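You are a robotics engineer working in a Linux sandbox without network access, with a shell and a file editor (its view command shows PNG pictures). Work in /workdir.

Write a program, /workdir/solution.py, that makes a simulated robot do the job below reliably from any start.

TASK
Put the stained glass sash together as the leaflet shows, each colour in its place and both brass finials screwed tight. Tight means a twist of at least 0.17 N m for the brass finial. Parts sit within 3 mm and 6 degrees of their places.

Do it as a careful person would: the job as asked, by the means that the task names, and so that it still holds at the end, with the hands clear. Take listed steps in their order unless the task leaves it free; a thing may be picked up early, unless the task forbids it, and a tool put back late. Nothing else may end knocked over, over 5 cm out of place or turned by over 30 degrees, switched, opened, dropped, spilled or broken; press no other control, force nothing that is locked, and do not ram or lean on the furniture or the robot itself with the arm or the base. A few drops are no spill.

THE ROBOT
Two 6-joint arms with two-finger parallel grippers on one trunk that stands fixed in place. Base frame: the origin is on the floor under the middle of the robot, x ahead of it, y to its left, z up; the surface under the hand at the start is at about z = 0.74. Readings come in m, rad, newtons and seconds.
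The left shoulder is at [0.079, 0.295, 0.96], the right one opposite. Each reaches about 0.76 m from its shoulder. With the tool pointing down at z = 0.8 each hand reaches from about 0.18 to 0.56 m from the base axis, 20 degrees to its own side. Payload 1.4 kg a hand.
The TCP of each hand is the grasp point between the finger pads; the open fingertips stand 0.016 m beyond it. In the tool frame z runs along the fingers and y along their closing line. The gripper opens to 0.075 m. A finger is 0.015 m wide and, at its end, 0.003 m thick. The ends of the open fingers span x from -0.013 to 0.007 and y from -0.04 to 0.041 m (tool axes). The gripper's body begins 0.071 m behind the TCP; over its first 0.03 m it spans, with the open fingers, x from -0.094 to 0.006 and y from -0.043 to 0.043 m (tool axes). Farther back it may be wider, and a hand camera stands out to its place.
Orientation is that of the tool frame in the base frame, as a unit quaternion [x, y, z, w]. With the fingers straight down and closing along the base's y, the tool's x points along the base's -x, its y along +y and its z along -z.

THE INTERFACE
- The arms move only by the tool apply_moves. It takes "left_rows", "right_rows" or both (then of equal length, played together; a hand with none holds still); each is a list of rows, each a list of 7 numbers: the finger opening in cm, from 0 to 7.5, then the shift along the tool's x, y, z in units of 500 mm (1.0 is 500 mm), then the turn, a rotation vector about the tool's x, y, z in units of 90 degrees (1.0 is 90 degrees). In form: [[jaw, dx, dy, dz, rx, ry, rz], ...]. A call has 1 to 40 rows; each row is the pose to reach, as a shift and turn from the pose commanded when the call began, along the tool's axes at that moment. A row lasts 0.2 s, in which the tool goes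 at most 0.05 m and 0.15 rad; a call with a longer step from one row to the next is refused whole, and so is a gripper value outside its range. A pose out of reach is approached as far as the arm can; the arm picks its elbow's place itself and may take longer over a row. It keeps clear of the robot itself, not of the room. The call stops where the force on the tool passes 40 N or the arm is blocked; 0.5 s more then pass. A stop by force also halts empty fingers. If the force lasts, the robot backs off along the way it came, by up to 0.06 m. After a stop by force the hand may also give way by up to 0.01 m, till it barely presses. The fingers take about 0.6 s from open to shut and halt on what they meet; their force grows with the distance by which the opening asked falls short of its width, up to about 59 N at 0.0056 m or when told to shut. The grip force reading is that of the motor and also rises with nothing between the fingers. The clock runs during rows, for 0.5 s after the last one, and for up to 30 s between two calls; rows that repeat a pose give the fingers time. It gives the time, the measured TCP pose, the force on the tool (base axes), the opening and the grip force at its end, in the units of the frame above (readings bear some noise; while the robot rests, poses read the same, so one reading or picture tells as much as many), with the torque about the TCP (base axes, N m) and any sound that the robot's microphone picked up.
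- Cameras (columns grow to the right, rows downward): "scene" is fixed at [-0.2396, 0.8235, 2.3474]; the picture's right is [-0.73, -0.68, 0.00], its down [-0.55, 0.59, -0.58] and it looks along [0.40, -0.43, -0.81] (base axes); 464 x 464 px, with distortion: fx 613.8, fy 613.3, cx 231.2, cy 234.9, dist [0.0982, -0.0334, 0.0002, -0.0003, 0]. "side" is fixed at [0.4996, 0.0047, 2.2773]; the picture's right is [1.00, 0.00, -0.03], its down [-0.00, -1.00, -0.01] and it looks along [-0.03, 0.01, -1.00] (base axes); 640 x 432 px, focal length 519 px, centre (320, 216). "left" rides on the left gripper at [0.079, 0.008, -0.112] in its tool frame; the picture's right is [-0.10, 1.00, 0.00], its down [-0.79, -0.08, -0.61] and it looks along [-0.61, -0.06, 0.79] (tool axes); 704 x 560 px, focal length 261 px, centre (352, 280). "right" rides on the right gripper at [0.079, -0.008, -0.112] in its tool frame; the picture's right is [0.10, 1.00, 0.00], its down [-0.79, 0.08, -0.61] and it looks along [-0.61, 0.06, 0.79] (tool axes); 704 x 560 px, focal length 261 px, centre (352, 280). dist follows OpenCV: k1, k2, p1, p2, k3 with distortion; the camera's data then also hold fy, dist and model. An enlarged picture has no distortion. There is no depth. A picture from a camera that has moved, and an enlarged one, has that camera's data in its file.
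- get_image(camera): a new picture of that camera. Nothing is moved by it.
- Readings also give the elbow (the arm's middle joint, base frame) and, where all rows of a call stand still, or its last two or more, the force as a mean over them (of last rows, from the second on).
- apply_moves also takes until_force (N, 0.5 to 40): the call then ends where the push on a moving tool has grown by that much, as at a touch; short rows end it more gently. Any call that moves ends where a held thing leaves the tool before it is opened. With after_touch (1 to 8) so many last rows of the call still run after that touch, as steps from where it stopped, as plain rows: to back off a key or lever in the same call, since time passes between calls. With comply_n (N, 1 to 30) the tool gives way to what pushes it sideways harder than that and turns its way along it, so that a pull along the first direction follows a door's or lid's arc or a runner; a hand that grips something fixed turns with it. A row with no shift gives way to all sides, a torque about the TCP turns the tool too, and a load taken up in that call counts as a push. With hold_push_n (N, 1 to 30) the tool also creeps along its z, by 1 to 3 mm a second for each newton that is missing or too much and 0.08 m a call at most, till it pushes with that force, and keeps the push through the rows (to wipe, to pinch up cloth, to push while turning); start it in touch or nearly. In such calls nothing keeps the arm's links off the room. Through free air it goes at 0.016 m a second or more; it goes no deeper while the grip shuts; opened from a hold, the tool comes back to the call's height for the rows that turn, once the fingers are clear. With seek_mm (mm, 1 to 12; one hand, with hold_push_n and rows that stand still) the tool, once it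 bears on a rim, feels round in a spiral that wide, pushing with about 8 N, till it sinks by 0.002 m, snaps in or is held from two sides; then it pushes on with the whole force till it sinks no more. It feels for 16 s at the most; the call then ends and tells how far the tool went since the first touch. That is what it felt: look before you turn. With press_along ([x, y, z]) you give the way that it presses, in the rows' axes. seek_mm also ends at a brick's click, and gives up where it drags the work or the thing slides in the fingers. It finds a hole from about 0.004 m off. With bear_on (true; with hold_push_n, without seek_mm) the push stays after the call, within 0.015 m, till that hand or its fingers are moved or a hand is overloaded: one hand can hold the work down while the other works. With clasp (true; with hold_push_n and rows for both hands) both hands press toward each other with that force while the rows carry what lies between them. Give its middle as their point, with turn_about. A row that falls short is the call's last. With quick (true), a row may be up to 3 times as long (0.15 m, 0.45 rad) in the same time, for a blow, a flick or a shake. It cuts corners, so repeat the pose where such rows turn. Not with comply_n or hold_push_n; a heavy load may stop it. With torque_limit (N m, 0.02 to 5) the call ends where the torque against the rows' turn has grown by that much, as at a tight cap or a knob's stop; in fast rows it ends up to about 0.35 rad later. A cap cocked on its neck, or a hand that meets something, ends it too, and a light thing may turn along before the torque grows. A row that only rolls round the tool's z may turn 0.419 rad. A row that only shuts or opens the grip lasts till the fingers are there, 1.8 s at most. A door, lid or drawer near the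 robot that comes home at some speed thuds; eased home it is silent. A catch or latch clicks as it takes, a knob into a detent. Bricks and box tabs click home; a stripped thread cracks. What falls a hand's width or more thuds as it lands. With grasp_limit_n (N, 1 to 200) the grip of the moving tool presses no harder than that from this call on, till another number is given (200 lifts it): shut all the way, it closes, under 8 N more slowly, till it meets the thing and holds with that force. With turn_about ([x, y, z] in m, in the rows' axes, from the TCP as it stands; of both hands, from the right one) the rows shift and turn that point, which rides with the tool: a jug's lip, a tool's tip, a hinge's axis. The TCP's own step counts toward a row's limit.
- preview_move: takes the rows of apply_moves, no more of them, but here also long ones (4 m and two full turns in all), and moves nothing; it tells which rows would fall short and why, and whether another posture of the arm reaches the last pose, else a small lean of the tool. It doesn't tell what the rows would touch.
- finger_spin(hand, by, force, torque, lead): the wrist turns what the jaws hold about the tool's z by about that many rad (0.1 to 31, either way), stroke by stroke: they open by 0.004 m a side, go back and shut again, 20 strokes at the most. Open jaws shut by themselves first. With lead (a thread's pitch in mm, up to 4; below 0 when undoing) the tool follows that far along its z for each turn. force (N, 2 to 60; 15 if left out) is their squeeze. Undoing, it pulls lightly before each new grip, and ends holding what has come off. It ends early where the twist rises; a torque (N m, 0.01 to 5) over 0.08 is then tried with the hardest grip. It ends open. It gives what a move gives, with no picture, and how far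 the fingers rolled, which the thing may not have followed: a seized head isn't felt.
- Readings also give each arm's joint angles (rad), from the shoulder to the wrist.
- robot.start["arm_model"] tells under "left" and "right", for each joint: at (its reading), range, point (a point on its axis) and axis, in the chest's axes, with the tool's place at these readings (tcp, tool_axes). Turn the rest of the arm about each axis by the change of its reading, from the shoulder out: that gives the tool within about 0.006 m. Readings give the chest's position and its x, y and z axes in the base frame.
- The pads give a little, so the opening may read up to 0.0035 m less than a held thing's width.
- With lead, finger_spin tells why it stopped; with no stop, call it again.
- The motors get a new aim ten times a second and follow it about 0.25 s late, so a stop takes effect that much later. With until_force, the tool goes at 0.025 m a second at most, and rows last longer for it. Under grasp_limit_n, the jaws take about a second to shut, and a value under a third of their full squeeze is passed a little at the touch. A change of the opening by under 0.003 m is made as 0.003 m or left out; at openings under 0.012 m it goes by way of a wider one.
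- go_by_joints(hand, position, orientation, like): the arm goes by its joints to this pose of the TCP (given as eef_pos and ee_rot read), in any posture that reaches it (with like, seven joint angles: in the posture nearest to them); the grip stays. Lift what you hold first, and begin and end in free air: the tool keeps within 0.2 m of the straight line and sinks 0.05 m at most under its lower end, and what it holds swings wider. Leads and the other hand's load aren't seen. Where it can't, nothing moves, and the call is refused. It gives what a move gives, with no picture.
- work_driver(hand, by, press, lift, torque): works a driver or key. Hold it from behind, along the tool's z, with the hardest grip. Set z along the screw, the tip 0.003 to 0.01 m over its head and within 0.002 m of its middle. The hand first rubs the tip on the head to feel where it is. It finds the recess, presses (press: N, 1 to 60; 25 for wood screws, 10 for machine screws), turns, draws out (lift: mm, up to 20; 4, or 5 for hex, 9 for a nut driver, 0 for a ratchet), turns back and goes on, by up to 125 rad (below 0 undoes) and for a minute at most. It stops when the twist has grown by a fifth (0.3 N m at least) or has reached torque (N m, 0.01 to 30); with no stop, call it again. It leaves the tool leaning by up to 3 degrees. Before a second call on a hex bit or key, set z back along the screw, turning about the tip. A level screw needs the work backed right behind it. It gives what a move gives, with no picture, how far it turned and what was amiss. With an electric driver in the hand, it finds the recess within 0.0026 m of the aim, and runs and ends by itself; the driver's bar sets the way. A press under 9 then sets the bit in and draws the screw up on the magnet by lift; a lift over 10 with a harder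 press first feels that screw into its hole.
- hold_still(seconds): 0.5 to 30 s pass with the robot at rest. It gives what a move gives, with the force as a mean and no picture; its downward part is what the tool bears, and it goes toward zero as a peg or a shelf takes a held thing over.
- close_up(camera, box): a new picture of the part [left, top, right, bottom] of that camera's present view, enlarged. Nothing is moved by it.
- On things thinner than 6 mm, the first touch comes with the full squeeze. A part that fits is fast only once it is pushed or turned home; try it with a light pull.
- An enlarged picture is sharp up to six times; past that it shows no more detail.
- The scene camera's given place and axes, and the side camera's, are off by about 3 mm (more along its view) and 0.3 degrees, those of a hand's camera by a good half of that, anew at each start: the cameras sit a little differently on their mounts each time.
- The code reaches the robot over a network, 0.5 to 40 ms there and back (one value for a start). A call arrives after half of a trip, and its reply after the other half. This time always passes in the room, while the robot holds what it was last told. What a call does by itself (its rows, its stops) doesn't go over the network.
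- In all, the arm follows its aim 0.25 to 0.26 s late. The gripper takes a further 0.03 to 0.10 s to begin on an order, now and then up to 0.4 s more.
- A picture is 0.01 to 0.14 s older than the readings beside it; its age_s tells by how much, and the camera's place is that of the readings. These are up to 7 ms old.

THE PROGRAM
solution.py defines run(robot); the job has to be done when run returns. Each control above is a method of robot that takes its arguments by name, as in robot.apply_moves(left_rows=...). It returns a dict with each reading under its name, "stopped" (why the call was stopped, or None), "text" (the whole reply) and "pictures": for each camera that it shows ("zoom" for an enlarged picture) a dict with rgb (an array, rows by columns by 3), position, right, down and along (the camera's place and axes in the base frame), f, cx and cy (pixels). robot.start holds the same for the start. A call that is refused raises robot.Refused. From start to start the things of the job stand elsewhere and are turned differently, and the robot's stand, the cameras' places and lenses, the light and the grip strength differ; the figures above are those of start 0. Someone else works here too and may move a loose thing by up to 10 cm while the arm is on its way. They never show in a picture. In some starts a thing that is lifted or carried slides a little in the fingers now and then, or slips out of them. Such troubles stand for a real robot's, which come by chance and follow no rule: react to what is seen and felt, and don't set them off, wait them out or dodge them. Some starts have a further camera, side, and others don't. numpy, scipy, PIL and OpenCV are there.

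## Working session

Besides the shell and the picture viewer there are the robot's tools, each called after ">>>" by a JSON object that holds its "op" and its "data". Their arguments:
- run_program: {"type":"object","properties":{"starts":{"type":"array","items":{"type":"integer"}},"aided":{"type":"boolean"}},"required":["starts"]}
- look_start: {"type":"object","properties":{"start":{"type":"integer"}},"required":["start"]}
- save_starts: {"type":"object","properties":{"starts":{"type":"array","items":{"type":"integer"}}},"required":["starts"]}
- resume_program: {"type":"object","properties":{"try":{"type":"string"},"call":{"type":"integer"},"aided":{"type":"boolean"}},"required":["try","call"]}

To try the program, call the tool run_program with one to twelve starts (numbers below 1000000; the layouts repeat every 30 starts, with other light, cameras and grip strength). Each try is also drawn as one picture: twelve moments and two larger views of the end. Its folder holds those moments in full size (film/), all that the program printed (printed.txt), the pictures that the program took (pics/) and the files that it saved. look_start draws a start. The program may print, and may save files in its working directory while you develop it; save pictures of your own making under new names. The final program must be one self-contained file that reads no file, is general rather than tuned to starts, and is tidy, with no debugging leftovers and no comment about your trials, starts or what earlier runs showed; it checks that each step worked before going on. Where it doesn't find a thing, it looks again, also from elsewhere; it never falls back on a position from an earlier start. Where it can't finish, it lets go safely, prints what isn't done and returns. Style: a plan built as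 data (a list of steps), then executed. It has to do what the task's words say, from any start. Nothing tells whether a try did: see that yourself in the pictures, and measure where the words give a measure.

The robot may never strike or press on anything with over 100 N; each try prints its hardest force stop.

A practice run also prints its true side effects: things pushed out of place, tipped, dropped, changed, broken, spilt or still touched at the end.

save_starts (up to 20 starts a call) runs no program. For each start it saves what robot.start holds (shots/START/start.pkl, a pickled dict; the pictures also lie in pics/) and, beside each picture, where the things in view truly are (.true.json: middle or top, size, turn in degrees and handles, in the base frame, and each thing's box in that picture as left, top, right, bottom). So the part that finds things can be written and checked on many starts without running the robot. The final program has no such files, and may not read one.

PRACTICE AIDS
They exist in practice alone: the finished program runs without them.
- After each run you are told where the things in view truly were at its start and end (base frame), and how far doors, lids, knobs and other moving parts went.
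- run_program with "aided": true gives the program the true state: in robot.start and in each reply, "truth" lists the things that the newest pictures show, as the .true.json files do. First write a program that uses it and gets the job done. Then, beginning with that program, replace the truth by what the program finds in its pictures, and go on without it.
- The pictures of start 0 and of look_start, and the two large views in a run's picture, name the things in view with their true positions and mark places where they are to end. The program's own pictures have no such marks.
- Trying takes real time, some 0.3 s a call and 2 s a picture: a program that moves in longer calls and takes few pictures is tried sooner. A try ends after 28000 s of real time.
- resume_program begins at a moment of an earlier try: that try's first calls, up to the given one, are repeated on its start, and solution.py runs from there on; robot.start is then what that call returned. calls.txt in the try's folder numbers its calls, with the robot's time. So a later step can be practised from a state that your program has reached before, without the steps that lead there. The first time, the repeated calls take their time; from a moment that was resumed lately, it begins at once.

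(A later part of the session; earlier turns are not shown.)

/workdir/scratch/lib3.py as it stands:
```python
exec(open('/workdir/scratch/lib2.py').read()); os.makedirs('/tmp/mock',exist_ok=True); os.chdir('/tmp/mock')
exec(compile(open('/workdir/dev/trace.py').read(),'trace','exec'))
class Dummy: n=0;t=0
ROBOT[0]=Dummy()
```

```bash
cd /workdir; cat src/l_main.py; cat scratch/c3.py; cat scratch/c6.py
```

```text
# ---------------------------------------------------------------------------------------------------------------------
# The job: its tasks, what is done when one of them fails, and the plan.

Task = namedtuple("Task", "words action arguments")
ATTEMPTS = 12


class Builder(Worker):
    def __init__(self, robot):
        super().__init__(robot)
        self.site, self.seated = np.eye(4), {}

    def open_steps(self):
        return [step for step in STEPS if step not in self.seated or self.seated[step].carrier is not self.frame]

    def prepare(self):
        """Brings the frame to where the hands reach its seats, and the parts to where they can be taken. Where a rough grasp
        leaves a thing isn't known beforehand, so the rest is then planned anew."""
        for _ in range(8):
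            self.site, moves = self.planner.best_preparation(self.open_steps(), self.site)
            for move in moves:
                if move.holder:
                    self.transfer(move, SHELVING)
                else:
                    self.carry(move)
                if move.grasp.rough:
                    break
            else:
                return

    def fetch(self, step):
        """The way to take a step's part and set it in; where there is none, things are moved first."""
        for gap in LEAST_GAPS:
            standing, self.planner.least_gap = self.scene.poses(), gap
            parts = [part for other, part in self.planner.jobs(self.open_steps(), standing) if other.kind == step.kind]
            way = next(filter(None, (self.planner.fitting(step, part, standing) for part in parts)), None)
            if way:
                return way
            self.prepare()
        raise Trouble(f"no hand can bring a {step.kind} to its seat")

    def sits(self, step):
        T = inverse(seat_of(step)) @ self.seated[step].relative()
        return np.linalg.norm(T[:2, 3]) < 2.5 * MM and T[2, 3] < 2.5 * MM and T[2, 2] > np.cos(5 * DEG)

    def install(self, step):
        """Sets a part into the frame and sees that it sits there. One that was left stuck is drawn out and set in again."""
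        if step in self.open_steps():
            way = self.fetch(step)
            self.seated[step] = way.body
        else:
            part = self.seated[step]
            self.locate([part], self.watch_any(part), leeway=1.5)
            way = not self.sits(step) and self.planner.fitting(step, part, self.scene.poses())
        if way:
            self.transfer(way, step)
        if not self.sits(step):
            raise Trouble(f"the {step.kind} doesn't sit in its place")

    def tighten(self, step):
        self.screw(step, self.seated[step])

    def put_back(self, body):
        """Brings a rack or the block back to where it stood, in stages if need be."""
        home = self.origins[body][1]
        x, y, yaw = grid(*[np.arange(-0.03, 0.031, 0.006)] * 2, (0, -0.2, 0.2)).T
        order = np.argsort(np.hypot(x, y) + 0.03 * np.abs(yaw))
        goals = (home @ shift(np.column_stack([x, y, 0 * x])) @ turn(Z, yaw))[order[np.hypot(x, y)[order] < 0.031]]
        for gap in LEAST_GAPS:
            away, standing, self.planner.least_gap = as_twist(inverse(home) @ body.pose()), self.scene.poses(), gap
            if np.linalg.norm(away[:3]) < 0.04 and abs(away[5]) < 24 * DEG:
                return
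            way = self.planner.carrying(body, standing, goals) or self.planner.carrying(body, standing, between(home, body.pose(), 8)[:5])
            if way:
                self.carry(way)
        raise Trouble(f"the {body} isn't back in its place")

    def tidy(self):
        for body in self.scene.all("rack") + self.scene.all("block"):
            if body in self.origins:
                self.put_back(body)
        for arm in self.arms:
            self.travel(arm, REST)

    def watch_any(self, body):
        """Brings the cameras of the free hands to where they see a body."""
        return [eye for arm in self.arms if not self.scene.held(arm) for eye in self.watch(arm, corners(body))]

    def put_away(self, arm, body):
        """Gets rid of what a hand holds: back into its holder, or onto the table."""
        holder, local = self.whereabouts[body][-1]
        if body.kind in LEVEL_LOADS:
            return self.set_down(arm, at_rest(body.kind, body.pose()) @ inverse(body.relative()), arm.width + 16 * MM)
        self.extract(arm, body)
        if holder:
            try:
                return self.insert(Fitting(SHELVING, arm, body, holder, local))
            except Lost:
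                self.extract(arm, body)
        places = self.planner.free_places(body, rest_of(body.kind, local) if not holder else np.eye(4), [self.scene.poses()])
        tools = np.vstack([local[None][:not holder], places[:300]]) @ inverse(body.relative())
        q = arm.solve(shift([[[0, 0, 0]], [[0, 0, 0.02]]]) @ tools, margin=0.5)
        for k in np.flatnonzero(~np.isnan(q).any(axis=(0, 2))):
            if hand_gaps(arm, q[:, k], arm.width + 16 * MM, self.scene.poses([body]), 3 * MM).min() > 0:
                self.travel(arm, q[1, k])
                return self.set_down(arm, tools[k], arm.width + 16 * MM)
        raise Trouble(f"there is no place to put the {body}")

    def refind(self, body, places):
        """Looks for a body in the places where it may be, and failing that all over the table."""
        for carrier, local in places:
            body.put(carrier, local, doubt(1, 1) if carrier else table_doubt(local, 1, 1))
            eyes = self.watch_any(body)
            try:
                if eyes:
                    return self.locate([body], eyes, leeway=1.5, needed=PROVEN / SEEN_WELL)
            except Lost:
                pass
        self.lose(body)

    def recover(self, trouble):
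        """Empties and frees the hands, and finds again what has been moved or dropped."""
        lost = {}
        if isinstance(trouble, Lost) and not isinstance(trouble.body.carrier, Arm):
            lost = {body: [(body.carrier, body.relative())] for body in (trouble.body.carrier, trouble.body) if body}
        for arm in self.arms:
            body = self.scene.held(arm)
            if body:
                if body.kind != "rack":
                    arm.grip(0)
                if arm.width > EMPTY:
                    self.put_away(arm, body)
                    continue
                arm.burden, lost[body] = [], self.whereabouts.pop(body)
                body.put(*lost[body][-1], doubt(1, 1))
            if hand_gaps(arm, arm.q[None], 0, self.scene.poses())[0] < 0.012:
                arm.grip(max(arm.jaw, arm.width + 10 * MM * (arm.jaw == 0)))
                self.withdraw(arm, way_out(arm.pose()))
        for body, places in lost.items():
            if body in self.scene.bodies:
                self.refind(body, places)
        self.look_round(0, True)

    def achieve(self, task):
        """Tries a task, and again after each failure has been dealt with. Tells whether it got done."""
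        trouble = None
        for attempt in range(ATTEMPTS):
            try:
                if trouble:
                    self.recover(trouble)
                self.planner.variety = min(0.4 * attempt, 1.5)
                task.action(self, *task.arguments)
                return True
            except (Trouble, ValueError, IndexError) as failure:
                trouble = failure
                print(f"Couldn't {task.words} yet: {trouble}.")
        return False

    def give_up(self):
        """Lets go of what is still held and clears the hands, as far as that can be done safely."""
        self.missing = []
        self.achieve(Task("empty the hands", Builder.recover, [None]))
        self.achieve(PLAN[-1])


PLAN = [
    Task("find the parts", Builder.survey, []),
    Task("bring the frame and the parts in reach", Builder.prepare, []),
    *[Task(f"set in the {step.kind} at {step.x} mm", Builder.install, [step]) for step in STEPS if step.kind != "finial"],
    *[Task(f"{words} the finial at {step.x} mm", action, [step]) for step in STEPS if step.kind == "finial"
      for words, action in (("put on", Builder.install), ("tighten", Builder.tighten))],
    Task("put the racks back and clear the hands", Builder.tidy, []),
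]


def run(robot):
    builder = Builder(robot)
    for number, task in enumerate(PLAN):
        if not builder.achieve(task):
            builder.give_up()
            print("Not done:", "; ".join(task.words for task in PLAN[number:]))
            return
    print("The sash is put together and both finials are tight.")
exec(open('/workdir/scratch/lib3.py').read())
def get(n,hand):
    res=[r for r in pickle.load(open('/workdir/scratch/cal_%d.pkl'%n,'rb')) if r[0]==hand and r[4]>.45]
    q=np.array([r[1] for r in res]); sl=np.array([r[2] for r in res]); R=np.array([r[3] for r in res]); T=np.array([r[5] for r in res])
    return q,sl,R,T,res
if __name__=='__main__':
  for n,hand in ((169,'left'),(172,'left')):
    q,sl,R,T,res=get(n,hand)
    for i in np.argsort(q[:,2]):
        H=turn(Z,SIDE[hand]*q[i,0])[:3,:3]
        print(q[i],'pitch %.2f'%(q[i,1:4].sum()),'p',(T[i,:3,3]-R[i,:3,3]).round(4)*1000,'r(head)',(H@tw(T[i]@inverse(R[i]))[3:]),'dq',((joints_for(hand,T[i])-q[i])*1000).round(0),'sd %.1f'%(np.sqrt(np.trace(res[i][6][:3,:3]))*1000))
    print()
exec(open('/workdir/scratch/c3.py').read().split('if __name__')[0])
from scipy.optimize import least_squares
def twists(hand,L):
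    ax=np.einsum("...jab,jb->...ja",L[...,:6,:3,:3],joint_axes(hand)); return np.swapaxes(np.concatenate([np.cross(L[...,:6,:3,3]-L[...,6:,:3,3],ax),ax],-1),-1,-2)
def deltas(hand,q,sl,x,lam,toolin=True):
    off,sag,play,base,tool,_=np.split(x,[6,12,18,24,30]); L=chain(hand,q); J=twists(hand,L); R=L[:,6,:3,:3]; p=L[:,6,:3,3]
    d0=off+sag*gravity_load(hand,L,ARM_MASSES)-play*sl
    e=np.c_[base[:3]+np.cross(base[3:],p-arm_base(hand)),0*p+base[3:]]+toolin*np.c_[R@tool[:3],R@tool[3:]]
    return d0+(np.swapaxes(J,1,2)@np.linalg.solve(J@np.swapaxes(J,1,2)+lam**2*np.eye(6),e[...,None]))[...,0]
def model(hand,q,sl,x,lam,toolin):
    if lam is None:
        off,sag,play,base,tool,_=np.split(x,[6,12,18,24,30]); B=shift(arm_base(hand))@as_pose(base)@shift(-arm_base(hand))
        return B@chain(hand,q+off+sag*gravity_load(hand,chain(hand,q),ARM_MASSES)-play*sl)[:,6]@as_pose(tool)
    T=chain(hand,q+deltas(hand,q,sl,x,lam,toolin))[:,6]
    return T@as_pose(x[30:36]) if toolin else T@as_pose(x[24:30])
M0=np.r_[np.zeros(6),[0,.0007,.0013,.01,.02,.01],PLAY,0,0,0,0,-.016,0,np.zeros(12)]
SD=np.r_[[.05]*6,[1e-6,.0005,.001,.003,.006,.005],PLAY*.5+1e-6,[.015]*3,.003,.008,.002,doubt(4,.3),doubt(1.3,.2)]
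def resid(T,M): return np.c_[T[:,:3,3]-M[:,:3,3],Rotation.from_matrix(T[:,:3,:3]@np.swapaxes(M[:,:3,:3],1,2)).as_rotvec()]
Wt=np.repeat([1/.0005,1/(.08*DEG)],3); KEYS=[(n,h) for n in (169,172,152,155,164,166) for h in SIDE]; D={k:get(*k) for k in KEYS}
def fitall(lam,toolin,show=False):
    out={};E=[];Q=[]
    for k,(q,sl,R,T,res) in D.items():
        r=least_squares(lambda u:np.r_[(resid(T,model(k[1],q,sl,M0+u*SD,lam,toolin))*Wt).ravel(),u],np.zeros(len(SD)),loss='soft_l1',f_scale=2); x=M0+r.x*SD; out[k]=x
        E.append(resid(T,model(k[1],q,sl,x,lam,toolin))); Q.append(q[:,2])
        if show: print(k,' | '.join(' '.join('%.1f'%v for v in p*1000) for p in np.split(x,[6,12,18,24,30])))
    E=np.vstack(E);Q=np.concatenate(Q); f=lambda m:'%.2f mm %.3f deg'%(np.sqrt((E[m,:3]**2).sum(1).mean())*1000,np.sqrt((E[m,3:]**2).sum(1).mean())/DEG)
    print(lam,toolin,'bent',f(Q>1),'stretched',f(Q<.8),(Q<.8).sum()); return out
if __name__=='__main__':
    for lam,ti in ((None,0),(0,1),(0,0),(.005,1),(.01,1),(.02,1)): fitall(lam,ti)
    X_=fitall(0,1,True); pickle.dump(X_,open('/workdir/scratch/calx.pkl','wb'))
    for k,(q,sl,R,T,res) in D.items():
        print(k,' '.join('%.1f(%.1f)'%(np.linalg.norm((inverse(r[5])@r[7][2])[:3,3]-(inverse(r[3])@chain(k[1],r[7][0])[6])[:3,3])*1000,r[1][2]) for r in res if r[7] and r[7][1]>.45))
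```

```bash
cd /workdir; cp -r src bak_src_0630; cat dev/mock.py; cat scratch/st.py; cat scratch/sts.sh; cat scratch/m1.py; cat scratch/lib3.py; cat dev/build.sh
```

```text
class Mock:
    class Refused(Exception): pass
    def __init__(s,n):
        s.start=pickle.load(open(f'/workdir/shots/{n}/start.pkl','rb')); s.start['truth']=things(n)
        s.q={h:np.delete(s.start[h+'_joint angles'],2) for h in SIDE}; s.w={h:.075 for h in SIDE}; s.calls=0; s.rows=0; s.pics=0; s.width_of=lambda h:0.02
    def reply(s,**k):
        s.calls+=1; r=dict(stopped=None,text='',t=0,**k)
        for h in SIDE:
            r[h+'_joint angles']=np.insert(s.q[h],2,0).tolist(); r[h+'_eef_pos']=chain(h,s.q[h])[6,:3,3].tolist(); r[h+'_grip_width']=s.w[h]
            r[h+'_gripper_force']=0; r[h+'_mean force']=r[h+'_wrist_force']=r[h+'_wrist_torque']=[0,0,0]
        return r
    def apply_moves(s,left_rows=None,right_rows=None,**k):
        for h,rows in (('left',left_rows),('right',right_rows)):
            if rows is None: continue
            assert 1<=len(rows)<=40; T0=chain(h,s.q[h])[6]; P=T0; s.rows+=len(rows)
            for r in rows:
                assert 0<=r[0]<=7.5
                T=T0@as_pose(np.array(r[1:])*np.repeat([.5,np.pi/2],3)); d=as_twist(inverse(P)@T); P=T
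                d=d/(3 if k.get("quick") else 1); assert np.linalg.norm(d[:3])<=.05 and (np.linalg.norm(d[3:])<=.15 or np.linalg.norm(d[3:5])<1e-3 and abs(d[5])<.419),d
            s.q[h]=joints_for(h,T); assert not np.isnan(s.q[h]).any(); s.w[h]=r[0]/100 if r[0]>0 else s.width_of(h)
        return s.reply()
    def go_by_joints(s,hand,position,orientation,like): s.q[hand]=joints_for(hand,pose(position,Rotation.from_quat(orientation))); return s.reply()
    def hold_still(s,seconds): return s.reply()
    def finger_spin(s,**k): r=s.reply(); r['stopped']='tight'; return r
    def get_image(s,camera): s.pics+=1; return s.reply(pictures={camera:s.start['pictures'][camera]})
    def close_up(s,camera,box): s.pics+=1; return s.reply(pictures={'zoom':s.start['pictures'][camera]})
def fit(scene,views,bodies,**k): return {b:.6 for b in bodies}
def overlay(*a,**k): pass
FRICTION*=1e-3
# st.py mode seeds : planner stress test in the mock. mode: r (real layout seed%30) | s (synthetic), + d (drop small) p (drop pane) u (drop upright)
import sys; MODE,SEEDS=sys.argv[1],sys.argv[2:]; sys.argv=sys.argv[:1]
exec(open('/workdir/scratch/r1.py').read()); os.makedirs('/workdir/scratch/st',exist_ok=True)
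CAL=np.load('/workdir/scratch/calib.npy'); LAY=[]
for n in range(30):
    sc=Scene(Stub(n)); from_truth(sc,things(n)); LAY.append(sc)
def flat(kind,T): return apply(T,SHAPES[kind].skin)[:,:2]
def reach(T): return min(np.linalg.norm(T[:2,3]-arm_base(h)[:2]) for h in SIDE)
def survey(s):
    rg=np.random.default_rng(SEED); sc=s.scene; from_truth(sc,things(SEED%30))
    if 's' in MODE:
        loose=sorted([b for b in sc.bodies if not b.carrier],key=lambda b:['frame','rack','block','head rail','cross bar','finial'].index(b.kind))
        while True:
            placed=[]
            for b in loose:
                for _ in range(60):
                    c=[o for o in LAY[rg.integers(30)].all(b.kind) if b.kind!='rack' or o.pose()[1,3]*b.pose()[1,3]>0]; T=c[rg.integers(len(c))].pose()
                    small=b.kind in('cross bar','finial'); T=shift([*T[:2,3]+rg.normal(0,.02 if small else .008,2),0])@turn(Z,rg.uniform(-3.2,3.2) if small else rg.normal(0,.06))@shift([*-T[:2,3],0])@T
                    p=flat(b.kind,T)
                    if reach(T)<.69 and p[:,0].min()>.21 and all(cdist(p,o).min()>.018 and (b.kind=='frame' or np.linalg.norm(p.mean(0)-o.mean(0))>.05) for o in placed): placed.append(p); b.local=T; break
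                else: break
            else: break
    for a,c in zip(s.arms,CAL[rg.integers(len(CAL),size=2),[0,1]]): sc.filter.mean[a.places]=c
    sc.table=ConvexHull(grid((.19,1.0),(-.68,.68))).equations
    s.missing=[]; s.frame=s.planner.frame=sc.all('frame')[0]
    for a in s.arms: s.travel(a,REST)
    s.rg=rg; s.todrop=None
    if 'd' in MODE: s.todrop=(rg.choice(['finial','cross bar','head rail']),rg.integers(2))
    if 'p' in MODE: s.todrop=('pane',rg.integers(6))
    if 'u' in MODE: s.todrop=('upright',rg.integers(2))
PLAN[0]=PLAN[0]._replace(action=survey)
@wrap(Hands,'travel')
def _(old,s,arm,goal,**k):
    b=s.scene.held(arm); q0=arm.q; old(s,arm,goal,**k)
    if b and getattr(s,'todrop',None) and s.todrop[0] in b.kind:
        if s.todrop[1]: s.todrop=(s.todrop[0],s.todrop[1]-1); return
        s.todrop=None; rg=s.rg; rests=RESTS[b.kind]; st=s.scene.poses([b])
        for i in range(500):
            P=(arm.links(q0+rg.uniform(0,.8)*(arm.q-q0))[6]@b.relative())[:2,3]+rg.normal(0,.02+i*3e-4,2)
            T=at_rest(b.kind,shift([*P,0])@turn(Z,rg.uniform(-3.2,3.2))@rests[rg.integers(len(rests)) if rg.uniform()<.6 else 0])
            if gaps(apply(T,b.shape.skin)[None],0,st)[0]>.001 and flat(b.kind,T)[:,0].min()>.2: break
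        b.put(None,T,table_doubt(T,1,1)); s.whereabouts.pop(b); arm.burden=[]; arm.grip(.03); log('DROPPED',b,xy(T),T[2,:3]); raise Trouble('dropped '+b.kind)
def dump(obj,name):
    if name.startswith('fail'): Pk(open('/workdir/scratch/st/%s%d_fail%d.pkl'%(MODE,SEED,len(NOTES)),'wb')).dump(obj)
    elif obj.done==1: Pk(open('/workdir/scratch/st/%s%d_start.pkl'%(MODE,SEED),'wb')).dump(obj)
ATTEMPTS=4; _p=_print
for SEED in (s for a in SEEDS for s in (range(*map(int,a.split(':'))) if ':' in a else [int(a)])):
    LOG=open('/workdir/scratch/st/%s%d.log'%(MODE,SEED),'w'); m=Mock(SEED%30); NOTES.clear(); t=time.process_time(); _print=lambda *a,**k: k and _p(*a,**k); run(m)
    _p(MODE,SEED,'OK' if BUILDER[0].done==len(PLAN) else 'FAIL@%d'%BUILDER[0].done,m.calls,'%.0fs'%(time.process_time()-t),[n.split(':',1)[-1][:45] for n in NOTES[:3]],flush=True)
cat $* | sort -k1,1 -k2,2n | awk '$3!="OK" || ($6!="[]" && !($6~/dropped/ && $0!~/,/)) {print; next} {n++; t+=$5} END {print n" clean, mean cpu",t/(n+1e-9)}' | cut -c1-190 | tail -25
exec(open('/workdir/scratch/lib2.py').read()); os.makedirs('/tmp/mock',exist_ok=True); os.chdir('/tmp/mock')
for f in ['/workdir/dev/mock.py','/workdir/dev/trace.py','/workdir/dev/full.py']: exec(compile(open(f).read(),f,'exec'))
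def dump(*a): pass
@wrap(Worker,'take')
def _(old,s,way): m.width_of=lambda h: float(way.grasp.widths); old(s,way)
@wrap(Worker,'screw')
def _(old,s,step,f): f.local=seat_of(step,-THREAD*MM); old(s,step,f)
@wrap(Worker,'twist')
def _(old,s,arm,*a): m.width_of=lambda h:.024; old(s,arm,*a); return True
def survey(s):
    from_truth(s.scene,things(START)); s.missing=[]; s.frame=s.planner.frame=s.scene.all('frame')[0]
    for a in s.arms: s.travel(a,REST)
PLAN[0]=PLAN[0]._replace(action=survey)
for START in map(int,sys.argv[1:]):
    m=Mock(START); NOTES.clear(); t=time.time(); run(m); _print('RESULT',START,m.calls,m.rows,m.pics,'%.0fs'%(time.time()-t))
exec(open('/workdir/scratch/lib2.py').read()); os.makedirs('/tmp/mock',exist_ok=True); os.chdir('/tmp/mock')
exec(compile(open('/workdir/dev/trace.py').read(),'trace','exec'))
class Dummy: n=0;t=0
ROBOT[0]=Dummy()
#!/bin/sh
# usage: build.sh [extra files]  -> solution.py
cd /workdir; if [ $# -eq 0 ]; then cat src/[a-z]_*.py > solution.py; else cat src/[a-z]_*.py dev/devlib.py "$@" > solution.py; fi; python -m py_compile solution.py
```

```bash
cd /workdir; cat dev/trace.py dev/full.py dev/drop.py; OMP_NUM_THREADS=1 timeout 500 python scratch/c6.py 2>&1 | head -20 | cut -c1-230
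```

```text
import io,traceback,functools
LOG=open('log.txt','w') if 'Stub' not in globals() else sys.stdout
SAVE_OVERLAYS=False
class Counted:
    def __init__(s,robot,n=0): s.__dict__.update(robot=robot,n=n,start=robot.start,Refused=robot.Refused,t=0,last=None)
    def __getattr__(s,name):
        f=getattr(s.robot,name)
        def call(**k):
            s.n+=1; w=time.time(); r=f(**k); s.t=r.get('t',s.t); s.last=r; a=STATS.setdefault(name,[0,0,0]); a[0]+=1; a[1]+=round(time.time()-w,2); a[2]+=len(k.get('left_rows') or k.get('right_rows') or [])
            txt=r.get('text','')
            extra=[l for l in txt.split('\n') if not l.startswith(('t:','left_','right_','chest ')) and l.strip() and 'joints allow' not in l] if name not in ('get_image','close_up') else []
            if extra: log('   !',name,' | '.join(extra)[:400])
            return r
        return call
STATS={}; ROBOT=[None]; T0=time.time()
def log(*a): print('[%d %.0fs w%.0f]'%(ROBOT[0].n,ROBOT[0].t,time.time()-T0),*a,file=LOG,flush=True)
class Pk(pickle.Pickler):
    def persistent_id(s,o):
        if o is ROBOT[0]: return 'robot'
        if isinstance(o,np.ndarray) and o.dtype==np.uint8 and o.ndim==3: return ('png',cv2.imencode('.jpg',o,[cv2.IMWRITE_JPEG_QUALITY,97])[1].tobytes())
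        if isinstance(o,Shape): return 'shape:'+next(k for k,v in SHAPES.items() if v is o)
        if isinstance(o,type) and globals().get(o.__name__) is o: return 'class:'+o.__name__
class Upk(pickle.Unpickler):
    def persistent_load(s,p): return cv2.imdecode(np.frombuffer(p[1],np.uint8),1) if p[0]=='png' else ROBOT[0] if p=='robot' else SHAPES[p[6:]] if p[:6]=='shape:' else globals()[p[6:]]
def dump(obj,name):
    try: Pk(open(name,'wb')).dump(obj)
    except Exception as e: log('dump failed',repr(e))
def load(name):
    o=Upk(open(name,'rb')).load()
    if hasattr(o,'planner'): o.planner.least_gap=LEAST_GAPS[0]; o.planner.falls={}; o.planner.seats={}
    return o
def wrap(cls,name):
    def deco(f):
        old=getattr(cls,name); setattr(cls,name,lambda s,*a,**k: f(old,s,*a,**k)); return f
    return deco
FITS=[]; _fit=fit
def fit(scene,views,bodies,**k):
    r=_fit(scene,views,bodies,**k); FITS.append((views,r)); return r
def in_seat(fitting): return tw(inverse(fitting.seat())@fitting.part.pose()@inverse(fitting.twist))
@wrap(Hands,'locate')
def _(old,s,bodies,arms,*a,**k):
    FITS.clear(); before=[b.pose() for b in bodies]; rel=[b.relative() for b in bodies]; ok=False
    saved=s.scene.save()
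    try: r=old(s,bodies,arms,*a,**k); ok=True; return r
    finally:
        log('  look' if ok else '  LOST',''.join(a.hand[0] for a in arms),'; '.join('%s %s d%s'%(b,'/'.join('%.2f'%r.get(b,-1) for _,r in FITS),tw(inverse(T)@b.relative()).round(1)) for b,T in zip(bodies,rel)))
        if FITS and (SAVE_OVERLAYS or not ok):
            for i,v in enumerate(FITS[0][0]): overlay(s.scene,v,'o%04d_%d.jpg'%(ROBOT[0].n,i))
        if FITS and (SAVE_OVERLAYS or not ok): dump((s.scene,saved,bodies,FITS[0][0]),'loc_%04d.pkl'%ROBOT[0].n)
@wrap(Worker,'take')
def _(old,s,way):
    log('take',way.body,way.arm,'grasp',tw(way.grasp.poses).round(0),'rough' if way.grasp.rough else '','at',way.body.centre().round(3)*100); old(s,way); log('  width %.1f force %.0f'%(way.arm.width*1000,way.arm.reply[way.arm.hand+'_gripper_force']))
@wrap(Worker,'settle')
def _(old,s,arm,target,point=FINGERTIP,*a,**k):
    n=ROBOT[0].n; m=arm.miss(target,point); old(s,arm,target,point,*a,**k); log('  settle',ROBOT[0].n-n,m*1000,'->',arm.miss(target,point)*1000,tw(target@inverse(arm.pose()))[3:])
def traced(name):
    @wrap(Worker,name)
    def _(old,s,fitting,*a,**k):
        saved={n:getattr(Arm,n) for n in ('steer','press','glide')}; tr=[]
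        for n,f in saved.items(): setattr(Arm,n,lambda a_,*b,f=f,n=n,**c: (f(a_,*b,**c),tr.append(('' if n=='steer' else n[0].upper())+'(%.1f %.1f %.1f)'%tuple(in_seat(fitting)[:3])))[0])
        r=None
        try: r=old(s,fitting,*a,**k); return r
        finally:
            for n,f in saved.items(): setattr(Arm,n,f)
            log('  '+name,r,' '.join(tr),in_seat(fitting)[3:].round(1))
traced('enter'); traced('lower')
def wrench(arm): return 'F',np.round(arm.reply[arm.hand+'_wrist_force'],1),'T',np.round(arm.reply[arm.hand+'_wrist_torque'],2)
@wrap(Worker,'twist')
def _(old,s,arm,tools,grip,*a):
    r=old(s,arm,tools,grip,*a); log('  twist',grip,r,'h %.1f'%((tools[0][2,3]-s.frame.pose()[2,3])/MM-183-20),'off',tw(inverse(tools[0])@arm.pose())[[0,1,2,5]].round(1)); return r
@wrap(Surveyor,'prove')
def _(old,s,t,v,T,fallen):
    FITS.clear(); r=old(s,t,v,T,fallen); b=t.group[0]
    if FITS and (r or fallen): log('  prove',b,r,(T[:2,3]*100).round(0),' '.join('/'.join('%.0f'%(100*f[1].get(x,0)) for x in t.group) for f in FITS),*([b.centre()*1000,b.pose()[2,:3]] if r and fallen else []))
    if FITS and fallen: overlay(s.scene,FITS[-1][0][1],'p%04d.jpg'%ROBOT[0].n)
    FITS.clear(); return r
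@wrap(Surveyor,'overview')
def _(old,s,arm):
    r=old(s,arm); log(' overview',arm,'%.2f'%np.median(list(FITS[-1][1].values()) or [0]),[str(g[0]) for g in s.missing]); overlay(s.scene,r[0],'v%04d.jpg'%ROBOT[0].n); FITS.clear(); return r
def xy(T): return '(%.0f,%.0f,%.0f)'%(T[0,3]*100,T[1,3]*100,np.degrees(np.arctan2(T[1,1],T[0,1]))-90)
def moves_text(moves): return ' '.join(f"{m.body.kind[:3]}{m.arm.hand[0].upper()}{'~'*int(m.grasp.rough)}{'!'*int(m.body.kind=='frame' and m.grasp.widths<.025)}" for m in moves)
@wrap(Planner,'rehearse')
def _(old,s,site,*a):
    t=time.process_time(); r=old(s,site,*a); log('site',xy(site),'bad',r[1],'%.0fs'%(time.process_time()-t),moves_text(r[0])); return r
@wrap(Worker,'carry')
def _(old,s,way): log('CARRY',way.body,'to',xy(way.goal)); old(s,way); log('  down at',xy(way.body.pose()))

RESUME=None; UPTO=99
_print=print; NOTES=[]
def print(*a,**k):
    if k: return _print(*a,**k)
    log('###',*a); e=sys.exc_info()[1]
    if e is not None:
        tb=traceback.extract_tb(e.__traceback__); log('    at',' > '.join(f.name for f in tb if f.name not in('_','<lambda>','achieve')))
        if not isinstance(e,Trouble): log(traceback.format_exc())
        if not isinstance(e,(Trouble,)) or len(NOTES)>=14 or sum(n.split(':',1)[1]==str(e)[:60] for n in NOTES[-2:])==2-('no hand' in str(e)) and 'no hand' in NOTES[-1]+'no hand'*('no hand' not in str(e)): raise KeyboardInterrupt
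        NOTES.append('%d:%s'%(ROBOT[0].n,str(e)[:60])); dump(BUILDER[0],'fail_%04d.pkl'%ROBOT[0].n)
BUILDER=[None]
def run(robot):
    ROBOT[0]=robot=Counted(robot)
    if RESUME: W=load(RESUME); robot.n=int(RESUME[-8:-4])
    else: W=Builder(robot); W.done=0
    BUILDER[0]=W
    try:
        while W.done<min(UPTO,len(PLAN)):
            dump(W,'state_%04d.pkl'%robot.n); log('TASK',W.done,PLAN[W.done].words)
            if not W.achieve(PLAN[W.done]): W.give_up(); break
            W.done+=1
        dump(W,'state_%04d.pkl'%robot.n)
    except (Exception,KeyboardInterrupt) as e: log(traceback.format_exc()); NOTES.append(repr(e.__context__ or e)[:80])
    log('END',W.done,STATS,'cpu',time.process_time()); _print('done',W.done,'of',len(PLAN),'troubles',len(NOTES),NOTES[-1:])
# test only: lets parts fall on their way, to practise the recovery
@wrap(Worker,'insert')
def _(old,s,fitting):
    if not hasattr(s,'todrop'):
        s.rg=np.random.default_rng(int(abs(s.robot.start['pictures']['left']['position'][0])*1e7)); k=s.rg.integers(3)
        s.todrop=[STEPS[i] for i in [(s.rg.integers(2),8+s.rg.integers(3)),(2+s.rg.integers(3),5+s.rg.integers(3),12),(2+s.rg.integers(3),8+s.rg.integers(3))][k]]
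    if fitting.step in s.todrop:
        s.todrop.remove(fitting.step); arm=fitting.arm; path=find_path(s.scene,arm,arm.solve(fitting.tool(fitting.entry+.022),margin=.5)); f=s.rg.uniform(.1,.75)
        arm.follow(path[:1+int(f*len(path))],TRAVEL_PACE); log('DROP',fitting.part,'share %.2f'%f,fitting.part.centre()*1000); arm.grip(arm.width+.02); raise Stopped('dropped '+fitting.part.kind)
    return old(s,fitting)
None 0 bent 0.66 mm 0.126 deg stretched 1.08 mm 0.122 deg 44
0 1 bent 0.63 mm 0.123 deg stretched 0.62 mm 0.116 deg 44
0 0 bent 0.63 mm 0.123 deg stretched 0.66 mm 0.114 deg 44
0.005 1 bent 0.63 mm 0.123 deg stretched 0.62 mm 0.116 deg 44
0.01 1 bent 0.63 mm 0.123 deg stretched 0.61 mm 0.115 deg 44
0.02 1 bent 0.64 mm 0.123 deg stretched 0.69 mm 0.113 deg 44
(169, 'left') 5.2 8.6 -4.2 80.5 6.4 37.4 | -0.0 0.7 1.1 10.0 17.9 10.0 | 3.2 -0.0 -0.0 -0.0 1.2 0.9 | 18.6 1.9 -3.9 -0.9 -19.2 -0.0 | -1.0 0.7 3.9 0.7 -2.0 -0.4 | -3.3 -1.1 2.0 -3.9 2.9 0.2
(169, 'right') -4.2 3.2 -5.9 30.5 -12.7 41.4 | 0.0 0.5 0.8 9.6 20.1 10.0 | 3.0 0.0 -0.0 0.0 1.2 0.9 | 6.4 -2.0 -2.6 -0.4 -10.8 -0.0 | 0.1 0.1 0.4 -0.2 2.1 0.4 | -0.4 -0.6 0.1 -1.0 0.9 0.4
(172, 'left') -8.8 8.0 1.3 60.2 -7.9 -80.2 | -0.0 0.5 0.4 11.4 26.0 10.0 | 2.6 -0.0 -0.0 0.0 0.7 0.4 | 15.4 -4.2 -2.2 -0.8 -15.7 0.0 | -0.5 -0.2 0.4 1.4 -2.3 0.7 | -0.8 0.4 -0.4 -0.1 -1.0 0.2
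(172, 'right') -9.3 3.5 -11.8 -12.5 -33.1 5.6 | -0.0 0.6 1.4 9.6 20.4 10.0 | 2.8 0.0 -0.0 -0.0 0.9 0.8 | -4.3 -2.2 -1.1 -1.1 -11.6 -0.0 | -0.2 -0.8 1.2 0.6 -1.5 0.1 | 1.1 -0.3 -0.2 0.0 -2.6 0.1
(152, 'left') 6.5 5.5 4.4 8.8 20.2 5.0 | -0.0 0.5 0.5 10.3 24.0 10.0 | 2.8 -0.0 -0.0 0.0 0.8 0.8 | 3.9 -0.6 -0.3 -0.8 -15.3 -0.0 | 1.4 -0.7 -1.1 -3.1 -0.3 -0.0 | -0.1 0.3 -0.2 -0.3 -0.4 -0.1
(152, 'right') -8.5 8.1 0.4 44.2 -20.1 -33.5 | -0.0 0.5 1.4 9.7 22.4 10.0 | 3.1 0.0 -0.0 -0.0 1.1 0.7 | 11.8 1.2 -1.0 -1.5 -16.2 -0.0 | -1.6 -0.4 -0.2 -1.0 -0.2 -0.3 | -1.0 -0.7 -0.4 -1.1 2.5 0.1
(155, 'left') 3.5 5.7 -0.6 -24.7 12.4 6.8 | 0.0 0.6 0.7 9.9 24.6 10.0 | 2.9 0.0 0.0 0.0 1.0 0.8 | -5.0 -0.6 0.8 0.5 -14.3 -0.0 | 1.8 -0.1 1.0 -1.9 4.2 -0.1 | 1.6 -0.2 0.5 -0.3 0.2 0.0
(155, 'right') 7.5 17.8 -0.3 4.7 30.7 -30.2 | -0.0 0.6 0.9 8.6 24.8 10.0 | 2.9 0.0 0.0 -0.0 0.7 0.9 | 1.8 3.2 -0.3 2.5 -26.5 0.0 | -1.1 0.0 -0.0 -0.4 -1.1 -0.3 | -0.4 -0.1 0.6 -0.4 -0.5 -0.1
(164, 'left') 0.9 12.7 11.0 -7.7 3.8 -9.4 | 0.0 0.7 0.4 9.8 17.6 10.0 | 2.5 0.0 -0.0 -0.0 1.5 0.9 | 1.1 -0.7 -0.3 -1.6 -28.1 -0.0 | -1.5 -0.5 -0.0 -0.6 -0.0 0.1 | 0.3 -0.3 0.1 -0.4 -1.7 0.1
(164, 'right') -1.8 6.3 6.0 -15.0 -12.7 -22.3 | -0.0 0.6 1.3 8.4 21.9 10.0 | 2.7 0.0 -0.0 0.0 0.5 0.9 | -0.6 -0.6 1.6 -1.6 -17.2 -0.0 | -1.0 -1.4 3.5 -1.2 -1.2 -0.1 | -0.2 0.1 0.1 0.2 -0.5 -0.1
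(166, 'left') 3.4 11.5 -0.1 -33.6 9.1 4.9 | 0.0 0.7 0.9 9.8 22.8 10.0 | 3.0 0.0 -0.0 0.0 0.9 0.6 | -7.1 -0.2 0.3 -0.1 -23.3 -0.0 | 0.3 -0.2 -0.6 -0.4 -1.1 -0.0 | 0.0 -0.1 -0.2 1.5 -0.3 -0.0
(166, 'right') 6.9 3.5 -4.4 -22.4 28.6 -20.0 | 0.0 0.8 0.9 11.0 23.0 10.0 | 2.8 0.0 0.0 -0.0 0.8 0.6 | -5.3 2.8 0.2 0.2 -13.0 0.0 | -0.1 0.2 -2.8 -1.7 0.1 -0.2 | 0.4 0.2 -0.3 -0.8 -1.7 -0.2
0 1 bent 0.63 mm 0.123 deg stretched 0.62 mm 0.116 deg 44
(169, 'left') 0.0(1.3) 0.1(1.8) 0.1(1.4) 0.2(0.7) 0.2(2.2) 0.1(2.3) 0.2(2.0) 0.1(1.4) 0.3(1.4) 0.3(0.7) 0.2(2.3) 6.6(0.6)
```

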